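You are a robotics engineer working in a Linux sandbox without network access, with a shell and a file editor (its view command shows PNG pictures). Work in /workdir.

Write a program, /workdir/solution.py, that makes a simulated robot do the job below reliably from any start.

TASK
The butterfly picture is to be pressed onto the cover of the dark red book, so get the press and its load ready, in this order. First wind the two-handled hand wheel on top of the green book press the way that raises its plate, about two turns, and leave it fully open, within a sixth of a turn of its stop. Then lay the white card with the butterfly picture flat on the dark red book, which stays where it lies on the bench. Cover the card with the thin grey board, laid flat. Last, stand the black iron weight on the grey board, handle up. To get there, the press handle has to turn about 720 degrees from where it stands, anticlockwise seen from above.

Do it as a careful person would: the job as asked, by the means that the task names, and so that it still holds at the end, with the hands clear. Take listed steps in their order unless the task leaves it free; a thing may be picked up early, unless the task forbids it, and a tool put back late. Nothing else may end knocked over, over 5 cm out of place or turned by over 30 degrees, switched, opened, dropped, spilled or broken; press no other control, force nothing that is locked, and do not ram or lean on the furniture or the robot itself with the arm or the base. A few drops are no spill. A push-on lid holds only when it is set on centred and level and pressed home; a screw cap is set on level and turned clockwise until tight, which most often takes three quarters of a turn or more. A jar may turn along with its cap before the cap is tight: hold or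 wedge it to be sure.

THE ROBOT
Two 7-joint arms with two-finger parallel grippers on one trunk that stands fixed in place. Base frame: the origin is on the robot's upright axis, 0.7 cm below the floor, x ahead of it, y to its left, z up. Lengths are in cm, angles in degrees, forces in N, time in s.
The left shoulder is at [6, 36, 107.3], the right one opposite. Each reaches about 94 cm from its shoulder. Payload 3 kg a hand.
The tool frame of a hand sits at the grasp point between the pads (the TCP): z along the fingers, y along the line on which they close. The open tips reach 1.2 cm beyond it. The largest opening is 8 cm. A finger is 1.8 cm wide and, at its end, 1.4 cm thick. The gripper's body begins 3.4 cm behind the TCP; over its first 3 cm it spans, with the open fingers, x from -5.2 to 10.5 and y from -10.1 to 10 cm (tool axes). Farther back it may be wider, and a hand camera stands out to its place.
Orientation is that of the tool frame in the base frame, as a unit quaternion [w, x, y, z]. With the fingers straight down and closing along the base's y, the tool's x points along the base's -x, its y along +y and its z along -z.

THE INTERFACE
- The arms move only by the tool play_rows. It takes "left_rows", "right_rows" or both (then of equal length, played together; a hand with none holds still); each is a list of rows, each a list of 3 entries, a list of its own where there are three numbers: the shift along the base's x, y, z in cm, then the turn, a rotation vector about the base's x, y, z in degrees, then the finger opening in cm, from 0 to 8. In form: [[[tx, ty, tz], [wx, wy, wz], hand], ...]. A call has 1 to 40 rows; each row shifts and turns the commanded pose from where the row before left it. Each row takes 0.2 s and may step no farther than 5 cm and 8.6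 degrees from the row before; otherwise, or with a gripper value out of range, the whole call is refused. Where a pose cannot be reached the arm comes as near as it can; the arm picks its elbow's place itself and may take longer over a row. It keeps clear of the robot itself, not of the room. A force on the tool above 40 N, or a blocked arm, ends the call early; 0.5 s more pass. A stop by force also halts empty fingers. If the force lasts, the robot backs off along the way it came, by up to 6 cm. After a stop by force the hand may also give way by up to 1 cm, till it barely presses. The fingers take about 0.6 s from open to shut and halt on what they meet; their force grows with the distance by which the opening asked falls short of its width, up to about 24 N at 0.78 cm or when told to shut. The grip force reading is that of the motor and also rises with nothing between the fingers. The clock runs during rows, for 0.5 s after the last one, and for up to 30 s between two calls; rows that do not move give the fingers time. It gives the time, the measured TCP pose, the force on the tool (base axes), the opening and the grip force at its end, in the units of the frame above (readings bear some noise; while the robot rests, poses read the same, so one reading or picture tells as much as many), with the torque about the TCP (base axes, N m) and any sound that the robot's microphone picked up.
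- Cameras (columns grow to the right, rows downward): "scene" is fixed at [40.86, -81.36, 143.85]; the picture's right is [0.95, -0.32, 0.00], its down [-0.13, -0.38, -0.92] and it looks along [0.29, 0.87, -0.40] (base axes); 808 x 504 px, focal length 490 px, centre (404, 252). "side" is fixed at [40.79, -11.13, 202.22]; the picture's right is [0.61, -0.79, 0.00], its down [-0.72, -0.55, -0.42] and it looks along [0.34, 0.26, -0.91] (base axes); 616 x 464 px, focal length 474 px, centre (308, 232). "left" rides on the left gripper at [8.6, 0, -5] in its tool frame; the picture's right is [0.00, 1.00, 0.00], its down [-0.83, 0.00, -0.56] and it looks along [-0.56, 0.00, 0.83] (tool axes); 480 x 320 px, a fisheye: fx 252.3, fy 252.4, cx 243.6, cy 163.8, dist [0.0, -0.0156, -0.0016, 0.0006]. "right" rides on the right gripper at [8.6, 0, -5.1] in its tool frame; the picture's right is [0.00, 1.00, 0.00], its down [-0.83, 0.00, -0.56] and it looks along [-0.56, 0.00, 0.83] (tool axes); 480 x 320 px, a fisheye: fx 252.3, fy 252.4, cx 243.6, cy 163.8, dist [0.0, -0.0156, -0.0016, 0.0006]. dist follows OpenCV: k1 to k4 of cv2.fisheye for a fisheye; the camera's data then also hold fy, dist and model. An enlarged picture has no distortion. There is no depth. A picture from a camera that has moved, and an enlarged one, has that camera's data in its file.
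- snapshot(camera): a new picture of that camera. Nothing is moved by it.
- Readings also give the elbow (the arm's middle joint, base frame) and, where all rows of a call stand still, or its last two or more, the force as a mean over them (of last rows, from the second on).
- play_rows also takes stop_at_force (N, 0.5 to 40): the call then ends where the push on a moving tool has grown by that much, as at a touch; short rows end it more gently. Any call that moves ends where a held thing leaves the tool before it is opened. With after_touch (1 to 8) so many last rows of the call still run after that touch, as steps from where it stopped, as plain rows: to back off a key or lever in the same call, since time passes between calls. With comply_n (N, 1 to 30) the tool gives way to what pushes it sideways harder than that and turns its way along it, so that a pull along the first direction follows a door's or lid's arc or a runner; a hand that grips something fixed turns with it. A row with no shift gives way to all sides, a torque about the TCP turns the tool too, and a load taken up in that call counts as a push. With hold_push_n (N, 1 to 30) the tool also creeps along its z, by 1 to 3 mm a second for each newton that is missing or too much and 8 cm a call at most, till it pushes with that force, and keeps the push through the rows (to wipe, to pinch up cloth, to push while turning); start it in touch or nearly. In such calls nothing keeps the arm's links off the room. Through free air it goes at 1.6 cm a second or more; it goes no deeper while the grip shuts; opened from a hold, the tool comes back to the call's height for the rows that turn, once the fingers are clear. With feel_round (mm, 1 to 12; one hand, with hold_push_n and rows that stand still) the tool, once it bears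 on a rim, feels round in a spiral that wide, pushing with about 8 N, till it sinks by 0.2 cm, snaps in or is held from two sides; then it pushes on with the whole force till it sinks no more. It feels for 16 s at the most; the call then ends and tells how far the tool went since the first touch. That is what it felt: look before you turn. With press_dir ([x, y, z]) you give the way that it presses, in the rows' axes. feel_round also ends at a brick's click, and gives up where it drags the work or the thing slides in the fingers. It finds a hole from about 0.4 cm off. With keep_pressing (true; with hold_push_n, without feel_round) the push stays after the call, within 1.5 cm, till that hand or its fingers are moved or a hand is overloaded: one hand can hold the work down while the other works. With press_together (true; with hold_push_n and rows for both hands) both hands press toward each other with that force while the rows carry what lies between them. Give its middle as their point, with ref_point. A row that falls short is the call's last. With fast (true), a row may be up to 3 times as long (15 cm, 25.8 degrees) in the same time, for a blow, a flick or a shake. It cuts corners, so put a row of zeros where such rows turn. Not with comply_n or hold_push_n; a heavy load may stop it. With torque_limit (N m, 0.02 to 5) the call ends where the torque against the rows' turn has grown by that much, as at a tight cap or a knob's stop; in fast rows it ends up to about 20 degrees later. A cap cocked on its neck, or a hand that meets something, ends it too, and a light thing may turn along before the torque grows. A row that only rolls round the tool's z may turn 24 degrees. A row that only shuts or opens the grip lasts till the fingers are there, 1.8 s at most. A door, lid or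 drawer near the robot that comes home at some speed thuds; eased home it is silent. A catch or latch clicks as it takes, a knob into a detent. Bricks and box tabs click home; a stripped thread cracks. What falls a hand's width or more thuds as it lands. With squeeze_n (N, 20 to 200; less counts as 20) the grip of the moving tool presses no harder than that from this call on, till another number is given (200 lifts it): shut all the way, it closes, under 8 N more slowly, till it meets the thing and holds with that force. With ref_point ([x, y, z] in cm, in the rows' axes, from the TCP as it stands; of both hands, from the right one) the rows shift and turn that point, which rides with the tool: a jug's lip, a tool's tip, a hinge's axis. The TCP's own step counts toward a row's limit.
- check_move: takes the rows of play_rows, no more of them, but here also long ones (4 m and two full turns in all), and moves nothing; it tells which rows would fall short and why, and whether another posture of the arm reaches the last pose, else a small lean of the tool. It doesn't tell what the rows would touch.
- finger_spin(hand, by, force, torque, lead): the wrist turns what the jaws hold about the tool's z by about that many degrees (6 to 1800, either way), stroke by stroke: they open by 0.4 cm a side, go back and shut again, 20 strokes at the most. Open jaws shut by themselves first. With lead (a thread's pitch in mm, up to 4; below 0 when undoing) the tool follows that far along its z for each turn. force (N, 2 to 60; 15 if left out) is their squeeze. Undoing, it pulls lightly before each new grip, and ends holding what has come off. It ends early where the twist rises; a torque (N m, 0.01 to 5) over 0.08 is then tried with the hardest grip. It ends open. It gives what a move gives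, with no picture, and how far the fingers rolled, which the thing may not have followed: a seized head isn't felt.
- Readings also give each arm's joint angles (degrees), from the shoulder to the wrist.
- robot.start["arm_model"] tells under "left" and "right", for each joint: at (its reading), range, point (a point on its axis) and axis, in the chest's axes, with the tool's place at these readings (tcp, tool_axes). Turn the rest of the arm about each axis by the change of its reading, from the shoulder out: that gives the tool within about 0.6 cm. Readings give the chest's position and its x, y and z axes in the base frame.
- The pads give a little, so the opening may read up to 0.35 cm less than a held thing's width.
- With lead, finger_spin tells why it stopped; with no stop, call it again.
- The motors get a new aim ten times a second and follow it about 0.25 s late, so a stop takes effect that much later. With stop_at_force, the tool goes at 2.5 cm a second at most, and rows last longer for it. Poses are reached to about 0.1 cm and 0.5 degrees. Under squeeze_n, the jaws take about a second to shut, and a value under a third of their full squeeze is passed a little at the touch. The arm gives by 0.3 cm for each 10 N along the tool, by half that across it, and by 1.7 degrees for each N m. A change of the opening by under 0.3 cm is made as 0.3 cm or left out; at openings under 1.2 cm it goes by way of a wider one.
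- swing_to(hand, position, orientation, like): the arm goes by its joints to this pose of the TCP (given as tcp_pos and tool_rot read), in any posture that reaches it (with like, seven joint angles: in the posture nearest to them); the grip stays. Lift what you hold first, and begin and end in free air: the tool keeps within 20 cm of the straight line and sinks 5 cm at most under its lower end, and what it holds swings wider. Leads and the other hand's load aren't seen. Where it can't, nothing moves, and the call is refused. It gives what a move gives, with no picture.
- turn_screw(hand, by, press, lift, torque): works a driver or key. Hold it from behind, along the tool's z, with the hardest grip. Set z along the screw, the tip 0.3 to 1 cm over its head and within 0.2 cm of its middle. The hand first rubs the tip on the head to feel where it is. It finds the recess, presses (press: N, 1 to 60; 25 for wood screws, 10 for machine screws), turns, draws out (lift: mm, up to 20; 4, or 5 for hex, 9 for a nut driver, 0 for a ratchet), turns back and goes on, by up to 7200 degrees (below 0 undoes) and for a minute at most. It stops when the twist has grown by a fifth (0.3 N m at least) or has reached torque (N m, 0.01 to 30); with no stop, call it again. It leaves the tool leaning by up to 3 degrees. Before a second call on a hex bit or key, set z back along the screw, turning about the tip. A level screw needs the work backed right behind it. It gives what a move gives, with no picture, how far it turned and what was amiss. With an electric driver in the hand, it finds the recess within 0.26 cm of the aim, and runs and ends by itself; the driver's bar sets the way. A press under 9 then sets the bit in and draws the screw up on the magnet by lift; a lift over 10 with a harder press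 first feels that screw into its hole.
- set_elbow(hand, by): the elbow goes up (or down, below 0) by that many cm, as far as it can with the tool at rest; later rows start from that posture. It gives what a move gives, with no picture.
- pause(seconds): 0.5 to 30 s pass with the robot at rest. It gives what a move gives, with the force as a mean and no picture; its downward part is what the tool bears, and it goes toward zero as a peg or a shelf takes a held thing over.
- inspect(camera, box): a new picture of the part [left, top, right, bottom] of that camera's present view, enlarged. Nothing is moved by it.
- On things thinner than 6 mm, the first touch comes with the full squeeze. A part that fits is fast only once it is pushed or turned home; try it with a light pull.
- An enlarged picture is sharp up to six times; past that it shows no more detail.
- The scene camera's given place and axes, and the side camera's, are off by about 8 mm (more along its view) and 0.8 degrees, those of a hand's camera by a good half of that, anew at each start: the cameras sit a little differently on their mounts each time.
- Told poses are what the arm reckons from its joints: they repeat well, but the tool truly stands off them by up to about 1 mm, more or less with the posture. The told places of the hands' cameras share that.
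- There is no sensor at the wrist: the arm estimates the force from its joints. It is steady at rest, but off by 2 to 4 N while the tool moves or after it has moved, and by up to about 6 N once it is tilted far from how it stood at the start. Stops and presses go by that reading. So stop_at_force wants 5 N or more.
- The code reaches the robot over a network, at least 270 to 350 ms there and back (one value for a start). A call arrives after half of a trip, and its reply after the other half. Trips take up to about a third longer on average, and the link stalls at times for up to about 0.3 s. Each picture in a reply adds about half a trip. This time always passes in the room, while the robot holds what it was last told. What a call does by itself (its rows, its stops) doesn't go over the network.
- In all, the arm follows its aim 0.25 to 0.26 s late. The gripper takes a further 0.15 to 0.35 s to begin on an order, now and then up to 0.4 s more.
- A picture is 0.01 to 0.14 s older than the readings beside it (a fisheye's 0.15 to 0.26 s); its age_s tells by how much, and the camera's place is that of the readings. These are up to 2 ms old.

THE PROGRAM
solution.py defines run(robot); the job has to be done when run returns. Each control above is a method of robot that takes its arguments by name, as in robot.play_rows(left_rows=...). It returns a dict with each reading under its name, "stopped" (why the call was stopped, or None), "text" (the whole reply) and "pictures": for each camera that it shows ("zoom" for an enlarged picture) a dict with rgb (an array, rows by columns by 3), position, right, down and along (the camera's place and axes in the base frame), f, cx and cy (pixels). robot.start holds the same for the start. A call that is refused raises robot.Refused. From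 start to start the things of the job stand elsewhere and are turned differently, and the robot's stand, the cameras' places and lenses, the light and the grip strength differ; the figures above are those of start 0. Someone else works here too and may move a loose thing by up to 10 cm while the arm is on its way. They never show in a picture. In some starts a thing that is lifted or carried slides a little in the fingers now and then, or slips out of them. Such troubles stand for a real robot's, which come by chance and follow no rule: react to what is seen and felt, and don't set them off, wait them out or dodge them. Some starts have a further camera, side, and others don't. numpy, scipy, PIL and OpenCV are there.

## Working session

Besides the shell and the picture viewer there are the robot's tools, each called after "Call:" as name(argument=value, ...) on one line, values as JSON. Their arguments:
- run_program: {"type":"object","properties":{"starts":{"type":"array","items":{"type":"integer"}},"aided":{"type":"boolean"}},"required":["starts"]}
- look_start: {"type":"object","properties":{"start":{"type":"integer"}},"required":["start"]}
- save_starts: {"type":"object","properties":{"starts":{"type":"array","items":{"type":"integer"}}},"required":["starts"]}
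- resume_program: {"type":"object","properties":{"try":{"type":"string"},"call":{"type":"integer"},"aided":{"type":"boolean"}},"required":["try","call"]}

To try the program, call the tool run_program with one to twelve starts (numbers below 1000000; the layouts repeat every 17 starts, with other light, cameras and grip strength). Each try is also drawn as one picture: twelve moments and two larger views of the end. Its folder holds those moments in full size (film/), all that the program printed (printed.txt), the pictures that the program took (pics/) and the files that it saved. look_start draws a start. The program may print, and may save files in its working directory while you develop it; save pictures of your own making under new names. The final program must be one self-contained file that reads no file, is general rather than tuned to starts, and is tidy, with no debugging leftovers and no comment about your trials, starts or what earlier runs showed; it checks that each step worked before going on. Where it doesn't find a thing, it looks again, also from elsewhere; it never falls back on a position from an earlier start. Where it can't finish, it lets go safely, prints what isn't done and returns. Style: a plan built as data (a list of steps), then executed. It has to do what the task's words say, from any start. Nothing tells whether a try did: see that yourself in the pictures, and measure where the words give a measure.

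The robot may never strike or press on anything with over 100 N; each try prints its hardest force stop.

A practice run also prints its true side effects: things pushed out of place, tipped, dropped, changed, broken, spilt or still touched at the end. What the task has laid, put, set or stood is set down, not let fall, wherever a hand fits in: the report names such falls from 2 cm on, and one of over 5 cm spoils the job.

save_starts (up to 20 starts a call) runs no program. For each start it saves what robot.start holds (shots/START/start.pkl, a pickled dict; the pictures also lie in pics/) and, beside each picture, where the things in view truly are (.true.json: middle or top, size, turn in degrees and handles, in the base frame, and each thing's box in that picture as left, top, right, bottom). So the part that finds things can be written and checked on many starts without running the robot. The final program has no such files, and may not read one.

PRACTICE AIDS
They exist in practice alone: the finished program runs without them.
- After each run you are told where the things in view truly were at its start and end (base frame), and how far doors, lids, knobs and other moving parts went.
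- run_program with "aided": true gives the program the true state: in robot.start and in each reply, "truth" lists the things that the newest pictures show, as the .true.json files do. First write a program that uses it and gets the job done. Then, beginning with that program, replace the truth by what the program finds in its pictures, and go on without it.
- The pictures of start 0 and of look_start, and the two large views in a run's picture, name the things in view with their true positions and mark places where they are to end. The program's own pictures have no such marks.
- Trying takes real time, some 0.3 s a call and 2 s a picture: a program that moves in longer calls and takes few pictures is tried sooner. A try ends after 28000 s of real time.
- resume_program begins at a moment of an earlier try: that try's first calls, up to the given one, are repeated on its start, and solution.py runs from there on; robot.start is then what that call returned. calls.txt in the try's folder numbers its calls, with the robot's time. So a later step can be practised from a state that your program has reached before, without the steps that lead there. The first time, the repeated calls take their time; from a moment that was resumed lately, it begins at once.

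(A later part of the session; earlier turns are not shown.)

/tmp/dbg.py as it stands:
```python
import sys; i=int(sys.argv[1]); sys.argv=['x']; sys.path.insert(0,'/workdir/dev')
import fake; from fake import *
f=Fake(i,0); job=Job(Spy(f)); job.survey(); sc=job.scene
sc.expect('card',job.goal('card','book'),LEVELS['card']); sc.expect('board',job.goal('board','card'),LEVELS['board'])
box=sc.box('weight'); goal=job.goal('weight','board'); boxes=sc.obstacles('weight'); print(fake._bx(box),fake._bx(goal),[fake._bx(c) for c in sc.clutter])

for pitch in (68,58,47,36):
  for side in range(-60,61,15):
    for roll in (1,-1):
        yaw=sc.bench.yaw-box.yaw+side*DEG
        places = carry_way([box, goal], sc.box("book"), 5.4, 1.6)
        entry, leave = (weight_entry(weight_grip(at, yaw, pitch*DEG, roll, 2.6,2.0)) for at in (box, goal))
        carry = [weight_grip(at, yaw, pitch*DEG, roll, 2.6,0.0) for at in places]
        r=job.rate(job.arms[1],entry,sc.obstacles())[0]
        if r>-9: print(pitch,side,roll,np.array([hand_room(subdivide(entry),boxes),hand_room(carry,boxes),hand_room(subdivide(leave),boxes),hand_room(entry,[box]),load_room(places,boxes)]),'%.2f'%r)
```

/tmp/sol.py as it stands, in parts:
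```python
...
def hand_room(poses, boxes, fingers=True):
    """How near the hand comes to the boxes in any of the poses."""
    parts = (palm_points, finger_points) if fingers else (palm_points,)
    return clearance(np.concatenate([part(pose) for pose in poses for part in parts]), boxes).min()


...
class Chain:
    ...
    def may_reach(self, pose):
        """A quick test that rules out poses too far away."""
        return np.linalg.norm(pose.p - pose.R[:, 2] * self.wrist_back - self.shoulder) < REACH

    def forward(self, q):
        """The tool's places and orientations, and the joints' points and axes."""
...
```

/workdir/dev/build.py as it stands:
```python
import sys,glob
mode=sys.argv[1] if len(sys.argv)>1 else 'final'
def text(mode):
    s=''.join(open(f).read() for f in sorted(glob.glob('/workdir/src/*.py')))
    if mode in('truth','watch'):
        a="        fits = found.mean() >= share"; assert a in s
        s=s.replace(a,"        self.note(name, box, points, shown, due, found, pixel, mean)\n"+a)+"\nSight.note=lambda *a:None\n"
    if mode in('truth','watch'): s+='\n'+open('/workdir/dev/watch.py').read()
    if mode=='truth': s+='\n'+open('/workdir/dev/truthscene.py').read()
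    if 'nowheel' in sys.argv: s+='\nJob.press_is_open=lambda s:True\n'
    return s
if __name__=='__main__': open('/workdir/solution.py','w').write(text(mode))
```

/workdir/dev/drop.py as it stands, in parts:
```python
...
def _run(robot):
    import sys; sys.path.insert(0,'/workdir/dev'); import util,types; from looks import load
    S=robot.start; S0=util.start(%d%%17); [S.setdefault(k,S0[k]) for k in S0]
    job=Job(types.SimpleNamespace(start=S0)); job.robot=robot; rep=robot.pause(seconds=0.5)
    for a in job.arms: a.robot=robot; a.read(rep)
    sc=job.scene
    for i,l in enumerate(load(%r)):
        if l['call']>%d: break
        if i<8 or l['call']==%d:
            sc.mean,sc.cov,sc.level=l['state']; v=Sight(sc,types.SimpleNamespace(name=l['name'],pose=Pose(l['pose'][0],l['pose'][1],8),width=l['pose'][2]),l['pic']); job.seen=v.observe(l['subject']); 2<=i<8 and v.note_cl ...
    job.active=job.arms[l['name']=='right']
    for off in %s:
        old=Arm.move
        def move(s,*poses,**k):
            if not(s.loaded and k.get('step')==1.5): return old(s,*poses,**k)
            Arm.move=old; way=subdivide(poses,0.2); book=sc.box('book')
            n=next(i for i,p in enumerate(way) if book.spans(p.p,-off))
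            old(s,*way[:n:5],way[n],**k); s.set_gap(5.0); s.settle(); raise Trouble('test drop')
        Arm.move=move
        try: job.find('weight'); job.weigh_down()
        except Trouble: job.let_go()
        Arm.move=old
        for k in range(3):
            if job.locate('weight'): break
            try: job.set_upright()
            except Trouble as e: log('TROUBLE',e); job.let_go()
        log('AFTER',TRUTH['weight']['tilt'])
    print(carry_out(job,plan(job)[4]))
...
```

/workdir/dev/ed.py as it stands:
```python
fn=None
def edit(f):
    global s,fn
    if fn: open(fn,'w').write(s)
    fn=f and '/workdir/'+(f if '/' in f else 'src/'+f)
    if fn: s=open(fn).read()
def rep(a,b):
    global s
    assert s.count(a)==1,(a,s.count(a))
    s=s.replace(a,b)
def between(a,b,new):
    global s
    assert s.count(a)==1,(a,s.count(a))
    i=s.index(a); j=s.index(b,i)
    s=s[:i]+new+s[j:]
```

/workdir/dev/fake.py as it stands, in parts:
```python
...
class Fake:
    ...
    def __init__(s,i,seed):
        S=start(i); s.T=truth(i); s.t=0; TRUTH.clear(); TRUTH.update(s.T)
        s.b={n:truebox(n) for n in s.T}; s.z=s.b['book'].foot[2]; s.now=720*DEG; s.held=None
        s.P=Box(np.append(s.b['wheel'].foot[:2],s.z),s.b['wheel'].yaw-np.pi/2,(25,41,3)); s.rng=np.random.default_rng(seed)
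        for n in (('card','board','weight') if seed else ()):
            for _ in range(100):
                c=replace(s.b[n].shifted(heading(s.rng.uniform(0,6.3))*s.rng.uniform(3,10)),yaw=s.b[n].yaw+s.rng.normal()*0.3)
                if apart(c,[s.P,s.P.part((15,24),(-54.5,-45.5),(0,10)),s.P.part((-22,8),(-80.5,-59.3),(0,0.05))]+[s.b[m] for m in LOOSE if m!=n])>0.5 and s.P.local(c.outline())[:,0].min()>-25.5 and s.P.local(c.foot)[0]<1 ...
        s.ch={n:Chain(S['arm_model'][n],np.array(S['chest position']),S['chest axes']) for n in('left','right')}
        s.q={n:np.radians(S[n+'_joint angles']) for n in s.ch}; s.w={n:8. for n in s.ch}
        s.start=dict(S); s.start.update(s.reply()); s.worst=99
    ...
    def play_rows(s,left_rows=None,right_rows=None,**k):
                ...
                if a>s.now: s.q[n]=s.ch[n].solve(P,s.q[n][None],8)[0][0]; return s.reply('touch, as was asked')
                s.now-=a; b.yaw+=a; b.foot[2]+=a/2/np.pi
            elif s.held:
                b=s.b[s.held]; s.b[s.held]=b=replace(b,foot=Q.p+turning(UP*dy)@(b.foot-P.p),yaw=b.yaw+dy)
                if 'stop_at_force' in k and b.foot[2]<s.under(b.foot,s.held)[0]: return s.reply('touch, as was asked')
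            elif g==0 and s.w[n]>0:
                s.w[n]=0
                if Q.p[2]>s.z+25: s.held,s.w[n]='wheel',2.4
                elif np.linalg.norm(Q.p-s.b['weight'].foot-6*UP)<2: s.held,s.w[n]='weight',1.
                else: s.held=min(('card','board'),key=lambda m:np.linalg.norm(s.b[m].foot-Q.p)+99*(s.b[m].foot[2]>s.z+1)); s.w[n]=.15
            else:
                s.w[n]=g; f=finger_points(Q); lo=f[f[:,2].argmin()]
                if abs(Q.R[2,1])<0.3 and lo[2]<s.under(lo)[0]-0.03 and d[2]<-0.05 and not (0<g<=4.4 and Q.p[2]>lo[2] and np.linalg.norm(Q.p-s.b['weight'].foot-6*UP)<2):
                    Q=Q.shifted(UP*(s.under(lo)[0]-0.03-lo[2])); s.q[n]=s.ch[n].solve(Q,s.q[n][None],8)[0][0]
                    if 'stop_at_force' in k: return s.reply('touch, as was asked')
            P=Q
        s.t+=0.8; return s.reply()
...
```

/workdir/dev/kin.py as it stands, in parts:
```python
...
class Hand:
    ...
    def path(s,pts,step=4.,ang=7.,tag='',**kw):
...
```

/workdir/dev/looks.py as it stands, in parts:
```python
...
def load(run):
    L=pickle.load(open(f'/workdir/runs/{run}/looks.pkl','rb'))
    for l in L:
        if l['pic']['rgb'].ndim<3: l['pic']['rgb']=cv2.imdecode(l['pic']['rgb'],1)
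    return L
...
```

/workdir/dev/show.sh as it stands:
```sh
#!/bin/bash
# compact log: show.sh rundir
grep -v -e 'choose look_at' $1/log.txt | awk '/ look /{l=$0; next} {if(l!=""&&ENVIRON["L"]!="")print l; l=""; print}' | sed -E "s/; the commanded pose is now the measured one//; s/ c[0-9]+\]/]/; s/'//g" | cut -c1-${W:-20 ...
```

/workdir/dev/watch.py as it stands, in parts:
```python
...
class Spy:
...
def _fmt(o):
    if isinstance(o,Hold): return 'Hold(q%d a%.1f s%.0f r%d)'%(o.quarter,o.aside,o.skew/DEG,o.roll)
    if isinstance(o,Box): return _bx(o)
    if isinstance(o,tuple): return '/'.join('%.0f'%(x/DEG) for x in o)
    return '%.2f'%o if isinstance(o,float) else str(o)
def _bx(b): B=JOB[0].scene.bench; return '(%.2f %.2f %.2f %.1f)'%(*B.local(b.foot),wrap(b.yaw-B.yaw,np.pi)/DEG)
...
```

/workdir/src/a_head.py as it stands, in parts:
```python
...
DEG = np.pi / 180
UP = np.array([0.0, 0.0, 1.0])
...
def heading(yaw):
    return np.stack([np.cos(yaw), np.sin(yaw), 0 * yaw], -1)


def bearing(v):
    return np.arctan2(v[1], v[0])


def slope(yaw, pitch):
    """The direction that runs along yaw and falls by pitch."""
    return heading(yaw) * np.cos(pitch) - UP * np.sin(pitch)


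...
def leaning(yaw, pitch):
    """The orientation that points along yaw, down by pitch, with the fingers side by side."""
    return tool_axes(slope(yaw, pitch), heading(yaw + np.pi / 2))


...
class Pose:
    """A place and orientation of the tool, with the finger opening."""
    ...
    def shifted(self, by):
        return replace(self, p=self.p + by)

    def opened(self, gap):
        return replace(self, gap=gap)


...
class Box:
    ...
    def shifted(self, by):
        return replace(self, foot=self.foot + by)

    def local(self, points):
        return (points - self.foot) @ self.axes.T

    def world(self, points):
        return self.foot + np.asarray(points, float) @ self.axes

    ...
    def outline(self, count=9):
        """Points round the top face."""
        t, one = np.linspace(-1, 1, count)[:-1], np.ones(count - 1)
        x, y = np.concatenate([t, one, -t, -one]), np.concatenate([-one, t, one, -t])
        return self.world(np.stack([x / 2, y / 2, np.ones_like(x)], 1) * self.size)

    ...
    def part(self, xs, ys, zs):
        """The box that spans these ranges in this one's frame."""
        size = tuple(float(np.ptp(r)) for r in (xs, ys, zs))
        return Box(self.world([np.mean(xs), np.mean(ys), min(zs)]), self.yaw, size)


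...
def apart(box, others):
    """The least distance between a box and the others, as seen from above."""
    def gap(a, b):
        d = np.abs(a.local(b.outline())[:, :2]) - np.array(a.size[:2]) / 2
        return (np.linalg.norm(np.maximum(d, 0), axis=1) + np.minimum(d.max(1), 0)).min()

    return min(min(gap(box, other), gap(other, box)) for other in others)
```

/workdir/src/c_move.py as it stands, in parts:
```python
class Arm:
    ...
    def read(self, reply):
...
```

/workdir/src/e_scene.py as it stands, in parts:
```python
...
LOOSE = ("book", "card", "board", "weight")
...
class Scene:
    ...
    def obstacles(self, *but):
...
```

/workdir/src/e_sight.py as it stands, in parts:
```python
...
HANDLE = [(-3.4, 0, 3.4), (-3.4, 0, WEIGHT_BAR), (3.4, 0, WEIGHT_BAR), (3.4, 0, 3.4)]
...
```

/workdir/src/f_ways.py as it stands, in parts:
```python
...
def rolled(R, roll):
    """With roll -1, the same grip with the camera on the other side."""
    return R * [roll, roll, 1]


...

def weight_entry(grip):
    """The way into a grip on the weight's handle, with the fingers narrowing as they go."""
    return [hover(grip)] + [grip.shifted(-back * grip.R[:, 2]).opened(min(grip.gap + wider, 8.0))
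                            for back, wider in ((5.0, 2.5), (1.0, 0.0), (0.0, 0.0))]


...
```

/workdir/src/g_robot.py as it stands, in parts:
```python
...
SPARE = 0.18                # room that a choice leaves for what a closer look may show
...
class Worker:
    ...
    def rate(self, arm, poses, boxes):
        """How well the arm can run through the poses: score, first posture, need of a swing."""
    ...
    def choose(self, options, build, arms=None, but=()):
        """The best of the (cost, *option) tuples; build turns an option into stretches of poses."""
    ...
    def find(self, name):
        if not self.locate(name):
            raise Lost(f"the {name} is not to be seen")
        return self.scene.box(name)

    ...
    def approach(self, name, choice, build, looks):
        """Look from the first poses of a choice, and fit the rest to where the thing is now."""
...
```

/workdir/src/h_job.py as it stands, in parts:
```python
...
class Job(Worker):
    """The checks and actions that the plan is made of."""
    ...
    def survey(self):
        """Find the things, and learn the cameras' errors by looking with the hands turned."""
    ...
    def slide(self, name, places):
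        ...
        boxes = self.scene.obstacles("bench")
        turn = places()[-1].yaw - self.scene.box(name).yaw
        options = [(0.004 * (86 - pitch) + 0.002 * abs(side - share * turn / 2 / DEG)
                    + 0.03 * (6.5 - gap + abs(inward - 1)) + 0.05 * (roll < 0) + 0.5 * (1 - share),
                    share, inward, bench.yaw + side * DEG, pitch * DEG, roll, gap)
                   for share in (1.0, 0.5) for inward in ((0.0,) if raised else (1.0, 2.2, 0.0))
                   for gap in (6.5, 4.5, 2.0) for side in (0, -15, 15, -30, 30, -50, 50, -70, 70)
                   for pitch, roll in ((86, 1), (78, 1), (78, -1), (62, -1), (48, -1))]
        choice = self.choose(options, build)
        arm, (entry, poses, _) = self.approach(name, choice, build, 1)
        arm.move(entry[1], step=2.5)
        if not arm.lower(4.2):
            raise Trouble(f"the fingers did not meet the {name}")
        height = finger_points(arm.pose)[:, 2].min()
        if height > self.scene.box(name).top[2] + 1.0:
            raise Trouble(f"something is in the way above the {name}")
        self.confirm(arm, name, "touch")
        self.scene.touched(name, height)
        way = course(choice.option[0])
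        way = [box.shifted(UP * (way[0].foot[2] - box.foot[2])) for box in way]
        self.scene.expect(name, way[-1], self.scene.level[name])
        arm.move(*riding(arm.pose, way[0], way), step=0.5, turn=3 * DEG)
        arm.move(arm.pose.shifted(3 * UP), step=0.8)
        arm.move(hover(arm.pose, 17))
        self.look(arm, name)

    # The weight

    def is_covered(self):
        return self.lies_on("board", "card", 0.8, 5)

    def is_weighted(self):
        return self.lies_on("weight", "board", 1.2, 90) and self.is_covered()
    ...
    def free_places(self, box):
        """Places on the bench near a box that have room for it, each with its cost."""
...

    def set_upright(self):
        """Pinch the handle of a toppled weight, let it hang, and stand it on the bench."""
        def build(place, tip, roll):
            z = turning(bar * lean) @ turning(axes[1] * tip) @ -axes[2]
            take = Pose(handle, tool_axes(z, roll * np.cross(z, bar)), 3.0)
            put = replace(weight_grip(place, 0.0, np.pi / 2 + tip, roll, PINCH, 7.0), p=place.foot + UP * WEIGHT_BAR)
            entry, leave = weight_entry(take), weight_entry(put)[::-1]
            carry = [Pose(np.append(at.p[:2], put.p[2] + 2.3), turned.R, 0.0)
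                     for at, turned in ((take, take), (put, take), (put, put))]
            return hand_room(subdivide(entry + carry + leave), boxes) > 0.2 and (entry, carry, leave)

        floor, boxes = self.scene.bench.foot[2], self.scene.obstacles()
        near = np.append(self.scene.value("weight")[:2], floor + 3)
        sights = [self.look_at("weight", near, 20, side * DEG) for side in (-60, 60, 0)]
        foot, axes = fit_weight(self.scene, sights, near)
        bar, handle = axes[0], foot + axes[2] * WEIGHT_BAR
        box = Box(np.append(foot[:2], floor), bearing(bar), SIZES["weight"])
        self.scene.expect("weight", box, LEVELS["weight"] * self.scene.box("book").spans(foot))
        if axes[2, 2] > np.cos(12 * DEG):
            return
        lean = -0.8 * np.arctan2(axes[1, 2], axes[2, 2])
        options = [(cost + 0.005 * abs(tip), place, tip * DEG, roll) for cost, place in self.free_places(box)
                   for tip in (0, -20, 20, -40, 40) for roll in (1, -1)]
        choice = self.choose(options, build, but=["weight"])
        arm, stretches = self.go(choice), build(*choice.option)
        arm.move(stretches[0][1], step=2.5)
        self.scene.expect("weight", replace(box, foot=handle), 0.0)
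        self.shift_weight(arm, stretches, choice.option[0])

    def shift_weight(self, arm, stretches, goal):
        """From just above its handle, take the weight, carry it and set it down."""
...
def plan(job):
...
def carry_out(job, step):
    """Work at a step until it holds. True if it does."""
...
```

Call:
run_program(starts=[9,11,14,20,26,41], aided=true)

```text
start 9: the program ran to its end; ended at 284 s after 115 calls; force stops 0; side effects: none; picture: runs/028_start9/film.png
truly, at the start (base frame, cm): press handle middle [79.7, 25.9, 110.0], turned to 720.0 degrees (shut 0.0, open 2340.0); mounted butterfly drawing middle [60.8, 17.6, 82.7], turned 91.0 degrees; red book middle [68.3, -7.5, 84.4], turned 92.0 degrees; cover board middle [66.2, -21.4, 82.8], turned 91.0 degrees; iron weight middle [93.9, -9.5, 86.5], turned -135.0 degrees
truly, at the end (base frame, cm): press handle middle [79.7, 25.9, 110.0], turned to 720.0 degrees (shut 0.0, open 2340.0); mounted butterfly drawing middle [68.1, -7.7, 86.1], turned 92.0 degrees; red book middle [68.3, -7.5, 84.4], turned 92.0 degrees; cover board middle [68.1, -7.8, 86.3], turned -178.0 degrees; iron weight middle [68.2, -7.8, 90.3], turned -88.0 degrees
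truly, parts that move: press handle turns from 0 (shut) to 2340 (open) degrees: 720 at the start, 720 to 720 on the way, 720 at the end; press platen slides from 0 (shut) to 65 (open) mm: 20 at the start, 20 to 20 on the way, 20 at the end; left bench drawer slides from 0 (shut) to 320 (open) mm: 0 at the start, 0 to 0 on the way, 0 at the end; right bench drawer slides from 0 (shut) to 320 (open) mm: 0 at the start, 0 to 0 on the way, 0 at the end
Done: find the press and its load
Done: wind the press fully open
Done: lay the card on the book
Done: cover the card with the board
Done: stand the weight on the board
Done: take the hands clear

start 11: the program ran to its end; ended at 297 s after 127 calls; force stops 0; side effects: none; picture: runs/028_start11/film.png
truly, at the start (base frame, cm): press handle middle [82.1, 28.5, 108.8], turned to 720.0 degrees (shut 0.0, open 2340.0); mounted butterfly drawing middle [64.0, 16.5, 81.6], turned 104.0 degrees; red book middle [76.6, -1.8, 83.2], turned 95.0 degrees; cover board middle [75.8, -21.4, 81.6], turned 170.0 degrees; iron weight middle [93.7, -19.9, 85.3], turned -19.0 degrees
truly, at the end (base frame, cm): press handle middle [82.1, 28.5, 108.8], turned to 720.0 degrees (shut 0.0, open 2340.0); mounted butterfly drawing middle [76.2, -1.8, 85.0], turned 95.0 degrees; red book middle [76.6, -1.8, 83.2], turned 95.0 degrees; cover board middle [76.2, -1.8, 85.2], turned -174.0 degrees; iron weight middle [75.9, -1.8, 89.1], turned 6.0 degrees
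truly, parts that move: press handle turns from 0 (shut) to 2340 (open) degrees: 720 at the start, 720 to 720 on the way, 720 at the end; press platen slides from 0 (shut) to 65 (open) mm: 20 at the start, 20 to 20 on the way, 20 at the end; left bench drawer slides from 0 (shut) to 320 (open) mm: 31.9 at the start, 31.9 to 31.9 on the way, 31.9 at the end; right bench drawer slides from 0 (shut) to 320 (open) mm: 0 at the start, 0 to 0 on the way, 0 at the end
Done: find the press and its load
Done: wind the press fully open
Done: lay the card on the book
Done: cover the card with the board
Done: stand the weight on the board
Done: take the hands clear

start 14: the program ran to its end; ended at 354 s after 145 calls; force stops 0; side effects: none; picture: runs/028_start14/film.png
truly, at the start (base frame, cm): press handle middle [51.2, 73.4, 108.4], turned to 720.0 degrees (shut 0.0, open 2340.0); mounted butterfly drawing middle [42.9, 54.5, 81.1], turned 133.0 degrees; red book middle [65.2, 46.5, 82.7], turned 133.0 degrees; cover board middle [76.1, 31.7, 81.1], turned -69.0 degrees; iron weight middle [93.7, 39.0, 84.9], turned 46.0 degrees
truly, at the end (base frame, cm): press handle middle [51.2, 73.4, 108.4], turned to 720.0 degrees (shut 0.0, open 2340.0); mounted butterfly drawing middle [65.2, 46.6, 84.5], turned 43.0 degrees; red book middle [65.2, 46.5, 82.7], turned 133.0 degrees; cover board middle [65.2, 46.7, 84.7], turned -47.0 degrees; iron weight middle [65.1, 46.7, 88.6], turned 43.0 degrees
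truly, parts that move: press handle turns from 0 (shut) to 2340 (open) degrees: 720 at the start, 720 to 720 on the way, 720 at the end; press platen slides from 0 (shut) to 65 (open) mm: 20 at the start, 20 to 20 on the way, 20 at the end; left bench drawer slides from 0 (shut) to 320 (open) mm: 40.1 at the start, 40.1 to 40.1 on the way, 40.1 at the end; right bench drawer slides from 0 (shut) to 320 (open) mm: 0 at the start, 0 to 0 on the way, 0 at the end
Done: find the press and its load
Done: wind the press fully open
Done: lay the card on the book
Done: cover the card with the board
Done: stand the weight on the board
Done: take the hands clear

start 20: the program ran to its end; ended at 314 s after 126 calls; force stops 0; side effects: none; picture: runs/028_start20/film.png
truly, at the start (base frame, cm): press handle middle [87.1, 13.3, 109.9], turned to 720.0 degrees (shut 0.0, open 2340.0); mounted butterfly drawing middle [67.4, 7.4, 82.7], turned 84.0 degrees; red book middle [76.0, -14.7, 84.3], turned 84.0 degrees; cover board middle [66.5, -35.3, 82.7], turned 86.0 degrees; iron weight middle [82.3, -29.5, 86.4], turned -34.0 degrees
truly, at the end (base frame, cm): press handle middle [87.1, 13.3, 109.9], turned to 720.0 degrees (shut 0.0, open 2340.0); mounted butterfly drawing middle [75.8, -14.6, 86.1], turned 84.0 degrees; red book middle [76.0, -14.7, 84.3], turned 84.0 degrees; cover board middle [75.8, -14.6, 86.3], turned 174.0 degrees; iron weight middle [75.8, -14.4, 90.2], turned -96.0 degrees
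truly, parts that move: press handle turns from 0 (shut) to 2340 (open) degrees: 720 at the start, 720 to 720 on the way, 720 at the end; press platen slides from 0 (shut) to 65 (open) mm: 20 at the start, 20 to 20 on the way, 20 at the end; left bench drawer slides from 0 (shut) to 320 (open) mm: 48.7 at the start, 48.7 to 48.7 on the way, 48.7 at the end; right bench drawer slides from 0 (shut) to 320 (open) mm: 33.2 at the start, 33.2 to 33.2 on the way, 33.2 at the end
Done: find the press and its load
Done: wind the press fully open
Done: lay the card on the book
cover the card with the board: the board is not seen where it was
Done: cover the card with the board
Done: stand the weight on the board
Done: take the hands clear

start 26: the program ran to its end; ended at 516 s after 140 calls; force stops 0; side effects: none; picture: runs/028_start26/film.png
truly, at the start (base frame, cm): press handle middle [79.7, 25.8, 110.0], turned to 720.0 degrees (shut 0.0, open 2340.0); mounted butterfly drawing middle [60.8, 17.5, 82.7], turned 91.0 degrees; red book middle [68.3, -7.5, 84.4], turned 92.0 degrees; cover board middle [66.2, -21.4, 82.8], turned 91.0 degrees; iron weight middle [93.9, -9.5, 86.5], turned -135.0 degrees
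truly, at the end (base frame, cm): press handle middle [79.7, 25.8, 110.0], turned to 720.0 degrees (shut 0.0, open 2340.0); mounted butterfly drawing middle [67.9, -7.7, 86.1], turned 92.0 degrees; red book middle [68.3, -7.5, 84.4], turned 92.0 degrees; cover board middle [67.8, -7.7, 86.3], turned -178.0 degrees; iron weight middle [99.6, -7.2, 86.5], turned -136.0 degrees
truly, parts that move: press handle turns from 0 (shut) to 2340 (open) degrees: 720 at the start, 720 to 720 on the way, 720 at the end; press platen slides from 0 (shut) to 65 (open) mm: 20 at the start, 20 to 20 on the way, 20 at the end; left bench drawer slides from 0 (shut) to 320 (open) mm: 0 at the start, 0 to 0 on the way, 0 at the end; right bench drawer slides from 0 (shut) to 320 (open) mm: 0 at the start, 0 to 0 on the way, 0 at the end
Done: find the press and its load
Done: wind the press fully open
Done: lay the card on the book
Done: cover the card with the board
stand the weight on the board: the weight is not seen where it was
stand the weight on the board: neither arm can get there
stand the weight on the board: neither arm can get there
stand the weight on the board: neither arm can get there
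stand the weight on the board: neither arm can get there
stand the weight on the board: neither arm can get there
stand the weight on the board: neither arm can get there
stand the weight on the board: neither arm can get there
stand the weight on the board: neither arm can get there
stand the weight on the board: neither arm can get there
stand the weight on the board: neither arm can get there
stand the weight on the board: neither arm can get there
stand the weight on the board: neither arm can get there
stand the weight on the board: neither arm can get there
stand the weight on the board: neither arm can get there
stand the weight on the board: neither arm can get there
Not done: stand the weight on the board; take the hands clear

start 41: the program ran to its end; ended at 412 s after 160 calls; force stops 0; side effects: none; picture: runs/028_start41/film.png
truly, at the start (base frame, cm): press handle middle [44.5, 78.4, 109.7], turned to 720.0 degrees (shut 0.0, open 2340.0); mounted butterfly drawing middle [37.2, 58.9, 82.5], turned 135.0 degrees; red book middle [59.8, 51.8, 84.1], turned 135.0 degrees; cover board middle [78.2, 41.1, 82.5], turned -55.0 degrees; iron weight middle [75.0, 62.5, 86.2], turned 164.0 degrees
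truly, at the end (base frame, cm): press handle middle [44.5, 78.4, 109.7], turned to 720.0 degrees (shut 0.0, open 2340.0); mounted butterfly drawing middle [60.0, 52.0, 85.8], turned 44.0 degrees; red book middle [59.8, 51.8, 84.1], turned 135.0 degrees; cover board middle [60.0, 52.1, 86.0], turned -46.0 degrees; iron weight middle [59.9, 52.0, 90.0], turned 164.0 degrees
truly, parts that move: press handle turns from 0 (shut) to 2340 (open) degrees: 720 at the start, 720 to 720 on the way, 720 at the end; press platen slides from 0 (shut) to 65 (open) mm: 20 at the start, 20 to 20 on the way, 20 at the end; left bench drawer slides from 0 (shut) to 320 (open) mm: 0 at the start, 0 to 0 on the way, 0 at the end; right bench drawer slides from 0 (shut) to 320 (open) mm: 0 at the start, 0 to 0 on the way, 0 at the end
Done: find the press and its load
Done: wind the press fully open
Done: lay the card on the book
cover the card with the board: the board is not seen where it was
Done: cover the card with the board
Done: stand the weight on the board
Done: take the hands clear
```

```bash
cd /workdir/dev; cat > /tmp/r.py <<'E'
import sys; sys.argv=['x']; sys.path.insert(0,'/workdir/dev')
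import fake; from fake import *
from scipy.optimize import minimize
f=Fake(0,0); ch=f.ch['right']
best=max(-minimize(lambda q:-np.linalg.norm(ch.forward(q[None])[0][0]-ch.shoulder),np.random.default_rng(k).uniform(ch.low,ch.high),bounds=list(zip(ch.low,ch.high))).fun for k in range(5)); print('max',best,ch.shoulder,ch.wrist_back)
for i in range(17):
    f=Fake(i,0); print(i,*[ '%s %.0f/%.0f'%(n,*[np.linalg.norm(f.b[n].foot+UP*7.1*(n=='weight')-f.ch[a].shoulder) for a in('left','right')]) for n in LOOSE])
E
export OMP_NUM_THREADS=1; python /tmp/r.py; cd ../runs; for d in 018_* 020_* 026_* 028_*; do grep -q -e "has moved" -e "not seen where" $d/log.txt && python - $d <<'E'
import sys,pickle,numpy as np
L=pickle.load(open(sys.argv[1]+'/looks.pkl','rb'))
for a,b in zip(L,L[1:]):
    for n in('card','board','weight','book'):
        if n in a['truth']:
            d=np.subtract(b['truth'][n]['centre'],a['truth'][n]['centre'])
            if np.linalg.norm(d)>0.8 and abs(d[2])<0.3 and a['pose'][0][2]>a['truth'][n]['centre'][2]+8: print(sys.argv[1],n,a['call'],b['call'],np.round(d,1),b['truth'][n]['yaw']-a['truth'][n]['yaw'])
E
done
```

```text
max 94.43469910071543 [  5.99 -36.   107.28] 20.702579350989016
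0 book 83/81 card 65/83 board 87/67 weight 98/78
1 book 85/73 card 69/75 board 93/60 weight 104/88
2 book 90/77 card 74/82 board 97/70 weight 107/86
3 book 90/77 card 72/79 board 97/65 weight 102/79
4 book 87/80 card 70/83 board 96/73 weight 107/84
5 book 86/75 card 65/83 board 88/58 weight 99/69
6 book 75/76 card 60/82 board 88/73 weight 98/84
7 book 61/106 card 46/103 board 77/109 weight 76/122
8 book 63/112 card 42/99 board 65/96 weight 75/117
9 book 80/73 card 63/81 board 87/67 weight 101/93
10 book 95/83 card 68/79 board 91/62 weight 104/76
11 book 84/83 card 66/82 board 94/76 weight 106/91
12 book 90/78 card 72/77 board 97/69 weight 110/86
13 book 77/68 card 65/79 board 89/65 weight 100/84
14 book 66/105 card 49/101 board 75/101 weight 90/117
15 book 86/77 card 68/80 board 89/67 weight 105/83
16 book 87/83 card 66/87 board 90/70 weight 104/88
020_start42 weight 233 235 [-6.9 -6.5  0. ] 1.0
026_start1 weight 98 100 [2.  4.9 0. ] 0.0
026_start9 board 56 60 [ 5.4 -4.8  0. ] -1.0
028_start20 board 68 72 [0.  5.2 0. ] 2.0
028_start26 weight 98 100 [5.7 2.3 0. ] -1.0
028_start41 board 96 100 [6.3 6.5 0. ] 1.0
```

```bash
cd /workdir/dev && python - <<'E'
from ed import *
edit('h_job.py')
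rep('''        choice = self.choose(options, build)
        self.shift_weight(*self.approach("weight", choice, build, 2), choice.option[0])
''','''        choice = self.choose(options, build)
        if choice:
            self.shift_weight(*self.approach("weight", choice, build, 2), choice.option[0])
        else:
            self.fetch()

    def fetch(self):
        """Pinch a post of the weight's handle and draw the weight into easier reach."""
        def build(goal, post, yaw, pitch, spare=SPARE):
            box = self.scene.box("weight")
            entry, leave = (weight_entry(post_grip(at, post, yaw, pitch)) for at in (box, goal))
            room = hand_room(entry + leave, self.scene.obstacles("weight") + [box])
            return room > 0.1 + spare and (entry, [way[-1].opened(0.0) for way in (entry, leave)], leave[::-1])

        box = self.scene.box("weight")
        away = bearing(min((box.foot - arm.chain.shoulder for arm in self.arms), key=np.linalg.norm))
        options = [(0.03 * np.linalg.norm(goal.foot - box.foot + 8 * heading(away)) + 0.005 * abs(side),
                    goal, post, away + side * DEG, pitch * DEG)
                   for (_, goal), post in product(self.free_places(box), (HANDLE[0], HANDLE[-1]))
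                   if 4 < (box.foot - goal.foot) @ heading(away) < 9 and not self.scene.level["weight"]
                   for side, pitch in product((0, -12, 12, -24, 24), (42, 35, 28, 21))]
        choice = self.choose(options, build)
        self.shift_weight(*self.approach("weight", choice, build, 2), choice.option[0])
''')
edit('f_ways.py')
rep('''def weight_entry''','''def post_grip(box, post, yaw, pitch):
    """The pose that just reaches round a post of the weight's handle, given by its foot."""
    return Pose(box.world(post) + 1.7 * UP - 0.5 * slope(yaw, pitch), leaning(yaw, pitch), 3.0)


def weight_entry''')
edit(None)
s=open('fake.py').read()
s=s.replace("s.P.local(c.foot)[0]<14","s.P.local(c.foot)[0]<24").replace("np.linalg.norm(Q.p-s.b['weight'].foot-6*UP)<2: s.held","np.linalg.norm(Q.p-s.b['weight'].foot-6*UP)<4.5: s.held")
open('fake.py','w').write(s)
E
cat > far.py <<'E'
"""how often can the weight be stood after a move of 5..10 cm"""
import sys; idx=list(map(int,sys.argv[1:])); sys.argv=['x']
import fake; from fake import *
import io,contextlib
for i in idx:
  out=[]
  for k in range(12):
    f=Fake(i,0); b=f.b; c=b['weight'].shifted(heading(f.P.yaw+k*30*DEG)*(6 if k%2 else 9))
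    if apart(c,[f.P,f.P.part((15,24),(-54.5,-45.5),(0,10)),b['book']])<0.5 or f.P.local(c.outline())[:,0].min()<-25: continue
    b['weight']=c; b['card']=replace(b['card'],foot=b['book'].top,yaw=b['book'].yaw+np.pi/2*(i not in(7,14))); b['board']=replace(b['board'],foot=b['card'].top,yaw=b['card'].yaw)
    fake._LOG.clear(); job=Job(Spy(f)); job.survey(); st=plan(job)[4]; st.tries=3
    with contextlib.redirect_stdout(io.StringIO()): ok=carry_out(job,st)
    d=min(np.linalg.norm(c.foot+7.1*UP-ch.shoulder) for ch in f.ch.values()); ch=[l for l in fake._LOG if 'choose stand (' in l]
    tag=('F' if any('choose fetch (' in l for l in fake._LOG) else '')+('' if ok else '!!')+({'2.05':'h','1.30':'p'}.get(ch[-1].split()[-2],'') if ch else '')
    out.append('%d:%.0f%s'%(k,d,tag) if tag else '.')
  print(i,*out,flush=True)
E
export OMP_NUM_THREADS=1; (timeout 570 python far.py 9 1 7 3 > /tmp/a.txt 2>&1 & timeout 570 python far.py 11 14 16 8 > /tmp/b.txt 2>&1; wait); cut -c1-250 /tmp/a.txt /tmp/b.txt
```

```text
9 0:102!! 1:99!! 2:100!! 3:95F . . . . 9:92h 11:98!!
1 0:96!! 1:94!! 2:94F 3:90h . . . . 11:92h
7 . . . . .
3 . . . . . . .
11 . . . . . . 10:95F
14 . . . . . 8:92h 9:94!! 10:98!!
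16 1:94F 2:94F . . . . . . 11:93h
8 . . . . .
```

```bash
cd /workdir/dev && python - <<'E'
s=open('drop.py').read()
s=s.replace("    for off in %s:\n","    for off in %s:\n        if off=='fetch': job.find('weight'); job.fetch(); continue\n")
open('drop.py','w').write(s)
E
python drop.py 028_start9 "['fetch']"
```

```text
resume at 99
```

Call:
resume_program(try="028_start9", call=99, aided=true)

```text
start 9: the program crashed; ended at 241 s after 1 calls; force stops 0; side effects: none; picture: runs/029_start9/film.png
truly, at the start (base frame, cm): press handle middle [79.7, 25.9, 110.0], turned to 720.0 degrees (shut 0.0, open 2340.0); mounted butterfly drawing middle [60.8, 17.6, 82.7], turned 91.0 degrees; red book middle [68.3, -7.5, 84.4], turned 92.0 degrees; cover board middle [66.2, -21.4, 82.8], turned 91.0 degrees; iron weight middle [93.9, -9.5, 86.5], turned -135.0 degrees
truly, at the end (base frame, cm): press handle middle [79.7, 25.9, 110.0], turned to 720.0 degrees (shut 0.0, open 2340.0); mounted butterfly drawing middle [68.1, -7.7, 86.1], turned 92.0 degrees; red book middle [68.3, -7.5, 84.4], turned 92.0 degrees; cover board middle [68.1, -7.8, 86.3], turned -178.0 degrees; iron weight middle [93.9, -9.5, 86.5], turned -135.0 degrees; pen pot middle [100.2, -22.0, 87.6], turned 91.0 degrees; press platen middle [79.7, 25.9, 91.0], slid to 2.0 (shut 0.0, open 6.5); endpaper middle [73.4, -44.2, 82.7], its own corners [[88.0, -55.1, 82.7], [88.5, -34.1, 82.7], [58.8, -33.3, 82.7], [58.3, -54.3, 82.7]], 100% lying open
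truly, parts that move: press handle turns from 0 (shut) to 2340 (open) degrees: 720 at the start, 720 to 720 on the way, 720 at the end; press platen slides from 0 (shut) to 65 (open) mm: 20 at the start, 20 to 20 on the way, 20 at the end; left bench drawer slides from 0 (shut) to 320 (open) mm: 0 at the start, 0 to 0 on the way, 0 at the end; right bench drawer slides from 0 (shut) to 320 (open) mm: 0 at the start, 0 to 0 on the way, 0 at the end
Traceback (most recent call last):
  File "solution.py", line 1807, in run
    try: _run(Spy(robot))
         ~~~~^^^^^^^^^^^^
  File "solution.py", line 1824, in _run
    if off=='fetch': job.find('weight'); job.fetch(); continue
                                         ~~~~~~~~~^^
  File "solution.py", line 1621, in fetch
    self.shift_weight(*self.approach("weight", choice, build, 2), choice.option[0])
                       ~~~~~~~~~~~~~^^^^^^^^^^^^^^^^^^^^^^^^^^^^
  File "solution.py", line 1223, in approach
    arm, stretches = self.go(choice), None
                     ~~~~~~~^^^^^^^^
  File "solution.py", line 1161, in go
    raise Trouble("neither arm can get there")
<run_path>.Trouble: neither arm can get there
```

```bash
cd /workdir; L=1 dev/show.sh runs/029_start9 | sed -E 's/ (book|board)\([^]]*\]//g' | cut -c1-170; grep -h -e "carried weight" -e "drew back" -e TRUE runs/028_*/log.txt | cut -c1-150; cd dev; python drop.py 028_start20 "[1.5, 0.3]"; grep -h "choose stand" ../runs/028_start20/log.txt
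```

```text
[1 t240]  choose fetch None
[1 t240] TRUE card[0.21 0.19 3.4 ]-90/0 board[-0.1  0.   0.1]0/0 weight[ 2.6  25.72 -3.5 ]-47/0 wheel 720.0
[1 t240] end
[119 t277 c21]  carried weight 0.0 16.4 [  1.    0.2 -12.9] to (16.15 -29.78 3.80 0.7)
[122 t287 c21]  drew back 4.4 4.4 [0.6 0.3 0. ]
[127 t297 c22] TRUE card[ 0.4  -0.03  3.4 ]-90/0 board[0.  0.  0.1]1/0 weight[-0.03 -0.3   0.3 ]-90/0 wheel 720.0
[139 t337 c53]  carried weight 0.0 16.9 [  2.3   1.3 -13.1] to (16.93 -28.95 3.80 0.5)
[142 t347 c53]  drew back 4.4 4.4 [ 1.1  2.  -1.8]
[145 t354 c53] TRUE card[-0.07 -0.07  3.4 ]0/0 board[0.07 0.07 0.2 ]0/0 weight[-0.07  0.07  0.2 ]0/0 wheel 720.0
[75 t178 c20]  drew back 6.5 6.5 [1.6 0.1 0.1]
[119 t296 c35]  carried weight 0.0 32.0 [  0.7  -3.1 -11.6] to (16.81 -28.57 3.80 89.9)
[122 t306 c35]  drew back 4.4 4.4 [ 0.5 -0.9  0.2]
[126 t313 c36] TRUE card[ 0.21 -0.08  3.4 ]90/0 board[0.  0.  0.1]-0/0 weight[-0.2  -0.02  0.3 ]0/0 wheel 720.0
[103 t249 c30]  drew back 4.5 4.5 [-0.5  0.3 -1.3]
[140 t516 c235] TRUE card[0.41 0.19 3.4 ]-90/0 board[0.  0.1 0.1]0/0 weight[ 0.61 31.8  -3.5 ]-48/0 wheel 720.0
[103 t263 c59]  drew back 6.5 6.5 [-0.1 -0.2  0. ]
[151 t390 c66]  carried weight 0.0 23.6 [  0.4   0.2 -11.7] to (17.44 -29.35 3.80 -61.0)
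[154 t400 c66]  drew back 4.4 4.4 [0.1 0.6 1.1]
[160 t412 c67] TRUE card[-0.28 -0.    3.4 ]-1/0 board[0.07 0.07 0.1 ]0/0 weight[-0.14 -0.    0.3 ]-60/0 wheel 720.0
[109 t267 c30]  carried weight 0.99 27.9 [ -0.5   0.9 -12.3] to (12.69 -34.18 3.80 -88.7)
[112 t276 c30]  drew back 4.4 4.4 [-0.2  0.4 -0.2]
[115 t284 c30] TRUE card[0.21 0.19 3.3 ]-90/0 board[-0.1  0.   0.2]0/0 weight[0.  0.1 0.2]0/0 wheel 720.0
resume at 111
[111 t276 c35]  choose stand ('0.94', 'right', '', '(16.81 -28.61 3.80 -90.0) 0.49 90/90 -1 2.60 3.60')
```

```bash
cd /workdir/dev; python - <<'E'
s=open('/tmp/dbg.py').read()
s=s[:s.index('for pitch')]+'''
away = bearing(min((box.foot - arm.chain.shoulder for arm in job.arms), key=np.linalg.norm))
print([fake._bx(g) for c,g in job.free_places(box) if 4 < (box.foot - g.foot) @ heading(away) < 9])
for post in (HANDLE[0],HANDLE[-1]):
 for pitch in (50,42,35,28):
  for side in (-24,-12,0,12,24):
        entry=weight_entry(post_grip(box, post, away+side*DEG, pitch*DEG))
        r=job.rate(job.arms[1],entry,sc.obstacles())[0]
        if job.arms[1].chain.may_reach(entry[-1]): print(post[0],pitch,side,np.array([hand_room(entry,boxes),hand_room(entry,[box])]),'%.2f'%r)
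'''
open('/tmp/dbg2.py','w').write(s)
E
export OMP_NUM_THREADS=1; python /tmp/dbg2.py 9
```

```text
(38.81 -35.56 0.00 44.4) (13.23 -33.27 3.80 -88.6) ['(44.50 -50.00 0.00 0.0)', '(18.00 -69.90 0.00 0.0)']
['(33.81 -35.56 0.00 44.4)', '(35.27 -39.09 0.00 44.4)', '(33.15 -41.21 0.00 44.4)']
-3.4 42 -24 [0.42 0.56] -inf
-3.4 42 -12 [1.44 0.56] -inf
-3.4 42 0 [1.44 0.44] -inf
-3.4 42 12 [0.05 0.48] -inf
-3.4 42 24 [-0.56  0.27] -inf
-3.4 35 -24 [0.03 0.56] -inf
-3.4 35 -12 [0.03 0.56] -inf
-3.4 35 0 [0.03 0.22] -inf
-3.4 35 12 [0.03 0.04] -inf
-3.4 35 24 [-0.84 -0.18] -inf
-3.4 28 -24 [-1.3   0.58] -inf
-3.4 28 -12 [-1.3   0.58] -inf
-3.4 28 0 [-1.3   0.12] -inf
-3.4 28 12 [-1.3   0.12] -inf
-3.4 28 24 [-1.3   0.12] -inf
3.4 50 -24 [-0.12  0.59] 1.00
3.4 50 -12 [-0.1   0.59] 1.00
3.4 50 0 [-0.02  0.59] 1.00
3.4 50 12 [-0.28  0.59] 1.00
3.4 50 24 [-0.63  0.59] 1.00
3.4 42 -24 [-0.47  0.56] 1.00
3.4 42 -12 [-0.45  0.56] 1.00
3.4 42 0 [-0.36  0.56] 1.00
3.4 42 12 [0.24 0.56] 1.00
3.4 42 24 [-0.8   0.56] 1.00
3.4 35 -24 [-0.5   0.56] 0.99
3.4 35 -12 [-0.5   0.56] 0.80
3.4 35 0 [-0.13  0.56] 0.79
3.4 35 12 [0.03 0.56] 1.00
3.4 35 24 [-1.02  0.56] 1.00
3.4 28 -24 [-1.3   0.58] 0.54
3.4 28 -12 [-1.3   0.58] 0.78
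3.4 28 0 [-1.3   0.58] 0.54
3.4 28 12 [-1.3   0.58] 1.00
3.4 28 24 [-1.3   0.58] 1.00
```

```bash
cd /workdir/dev && python - <<'E'
from ed import *
edit('h_job.py')
between('    def fetch(self):','    def set_upright','''    def fetch(self):
        """Pinch a post of the weight's handle and draw the weight into easier reach."""
        def build(goal, post, R, spare=SPARE):
            box = self.scene.box("weight")
            grips = [Pose(at.world(post) + 1.7 * UP - 0.5 * R[:, 2], R, 0.0) for at in (box, goal)]
            entry, leave = (weight_entry(grip.opened(3.0)) for grip in grips)
            room = min(hand_room(entry + leave, self.scene.obstacles("weight")), hand_room(entry, [box]))
            return room > 0.1 + spare and (entry, grips, leave[::-1])

        box = self.scene.box("weight")
        away = bearing(min((box.foot - arm.chain.shoulder for arm in self.arms), key=np.linalg.norm))
        options = [(0.03 * np.linalg.norm(goal.foot - box.foot + 8 * heading(away)) + 0.005 * abs(side),
                    goal, post, rolled(leaning(away + side * DEG, pitch * DEG), roll))
                   for (_, goal), post in product(self.free_places(box), (HANDLE[0], HANDLE[-1]))
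                   if 3 < (box.foot - goal.foot) @ heading(away) < 9 and not self.scene.level["weight"]
                   for side, pitch, roll in product((0, -12, 12, -24, 24), (45, 35, 28, 21), (1, -1))]
        choice = self.choose(options, build)
        self.shift_weight(*self.approach("weight", choice, build, 2), choice.option[0])

''')
edit('f_ways.py')
between('def post_grip','def weight_entry','')
edit('dev/watch.py')
rep("    if isinstance(o,tuple): return '/'","    if isinstance(o,np.ndarray): return 'R(%.0f,%.0f,%+.0f)'%(bearing(o[:,2])/DEG,-np.arcsin(o[2,2])/DEG,o[2,0])\n    if isinstance(o,tuple): return '/'")
edit(None)
E
export OMP_NUM_THREADS=1; (timeout 570 python far.py 9 1 > /tmp/a.txt 2>&1 & timeout 570 python far.py 11 14 16 > /tmp/b.txt 2>&1; wait); cut -c1-250 /tmp/a.txt /tmp/b.txt; python drop.py 028_start9 "['fetch']"
```

```text
9 0:102!! 1:99!! 2:100!! 3:95F . . . . 9:92h 11:98!!
1 0:96!! 1:94F 2:94F 3:90h . . . . 11:92h
11 . . . . . . 10:95F
14 . . . . . 8:92h 9:94!! 10:98!!
16 1:94F 2:94F . . . . . . 11:93h
resume at 99
```

Call:
resume_program(try="028_start9", call=99, aided=true)

```text
start 9: the program ran to its end; ended at 302 s after 27 calls; force stops 0; side effects: none; picture: runs/030_start9/film.png
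truly, at the start (base frame, cm): press handle middle [79.7, 25.9, 110.0], turned to 720.0 degrees (shut 0.0, open 2340.0); mounted butterfly drawing middle [60.8, 17.6, 82.7], turned 91.0 degrees; red book middle [68.3, -7.5, 84.4], turned 92.0 degrees; cover board middle [66.2, -21.4, 82.8], turned 91.0 degrees; iron weight middle [93.9, -9.5, 86.5], turned -135.0 degrees
truly, at the end (base frame, cm): press handle middle [79.7, 25.9, 110.0], turned to 720.0 degrees (shut 0.0, open 2340.0); red book middle [68.3, -7.5, 84.4], turned 92.0 degrees; cover board middle [68.1, -7.8, 86.3], turned -178.0 degrees; iron weight middle [68.1, -7.8, 90.3], turned -89.0 degrees; pen pot middle [100.2, -22.0, 87.6], turned 91.0 degrees; endpaper middle [73.4, -44.2, 82.7], its own corners [[88.0, -55.1, 82.7], [88.5, -34.1, 82.7], [58.8, -33.3, 82.7], [58.3, -54.3, 82.7]], 100% lying open
truly, parts that move: press handle turns from 0 (shut) to 2340 (open) degrees: 720 at the start, 720 to 720 on the way, 720 at the end; press platen slides from 0 (shut) to 65 (open) mm: 20 at the start, 20 to 20 on the way, 20 at the end; left bench drawer slides from 0 (shut) to 320 (open) mm: 0 at the start, 0 to 0 on the way, 0 at the end
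True
```

```bash
cd /workdir; L=1 dev/show.sh runs/030_start9 | sed -E 's/ (book|board)\([^]]*\]//g' | cut -c1-170; cd dev; python drop.py 028_start20 "[1.5, 0.3]"
```

```text
[1 t240]  choose fetch (0.90, right, , (33.87 -35.73 0.00 44.7) -195/0/195 R(17,45,+1))
[5 t248]  look right weight(38.81 -35.73 0.00 45.0)e[0.02 0.04 -0.05 0.5]
[9 t256]  carried weight 0.99 28.1 [ -0.7   1.5 -10.1] to (33.92 -35.74 0.00 45.1)
[12 t264]  drew back 3.0 3.0 [ 0.  -0.2 -3.2]
[14 t266]  look right weight(34.14 -35.67 0.00 45.7)e[-0.07 0.05 -0.05 0.3]
[14 t266] stand
[14 t266]  choose stand (0.76, right, , (13.01 -33.76 3.80 -88.8) -0.54 68/82 -1 2.60 3.60)
[18 t276]  look right weight(34.17 -35.66 0.00 45.7)e[-0.04 0.06 -0.05 0.3]
[22 t289]  carried weight 0.0 22.1 [  1.9   0.1 -11.8] to (12.96 -34.01 3.80 -89.4)
[25 t300]  drew back 4.4 4.4 [ 0.   1.8 -0.6]
[27 t301]  look right weight(13.02 -33.86 3.80 -89.5)e[0.01 -0.03 0.05 0.1]
[27 t301] end
resume at 111
```

Call:
resume_program(try="028_start20", call=111, aided=true)

```text
start 20: the program ran to its end; ended at 424 s after 60 calls; force stops 0; side effects: none; picture: runs/031_start20/film.png
truly, at the start (base frame, cm): press handle middle [87.1, 13.3, 109.9], turned to 720.0 degrees (shut 0.0, open 2340.0); mounted butterfly drawing middle [67.4, 7.4, 82.7], turned 84.0 degrees; red book middle [76.0, -14.7, 84.3], turned 84.0 degrees; cover board middle [66.5, -35.3, 82.7], turned 86.0 degrees; iron weight middle [82.3, -29.5, 86.4], turned -34.0 degrees
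truly, at the end (base frame, cm): press handle middle [87.1, 13.3, 109.9], turned to 720.0 degrees (shut 0.0, open 2340.0); mounted butterfly drawing middle [75.7, -14.2, 86.1], turned 86.0 degrees; red book middle [76.0, -14.7, 84.3], turned 84.0 degrees; cover board middle [75.7, -13.8, 86.3], turned 176.0 degrees; iron weight middle [75.6, -13.8, 90.2], turned -96.0 degrees; press platen middle [87.1, 13.3, 90.9], slid to 2.0 (shut 0.0, open 6.5); pen pot middle [101.8, -36.6, 87.5], turned 84.0 degrees; left bench drawer middle [76.2, 2.6, 70.1], slid to 4.87 (shut 0.0, open 32.0)
truly, parts that move: press handle turns from 0 (shut) to 2340 (open) degrees: 720 at the start, 720 to 720 on the way, 720 at the end; press platen slides from 0 (shut) to 65 (open) mm: 20 at the start, 20 to 20 on the way, 20 at the end; left bench drawer slides from 0 (shut) to 320 (open) mm: 48.7 at the start, 48.7 to 48.7 on the way, 48.7 at the end; right bench drawer slides from 0 (shut) to 320 (open) mm: 33.2 at the start, 33.2 to 33.2 on the way, 33.2 at the end
True
```

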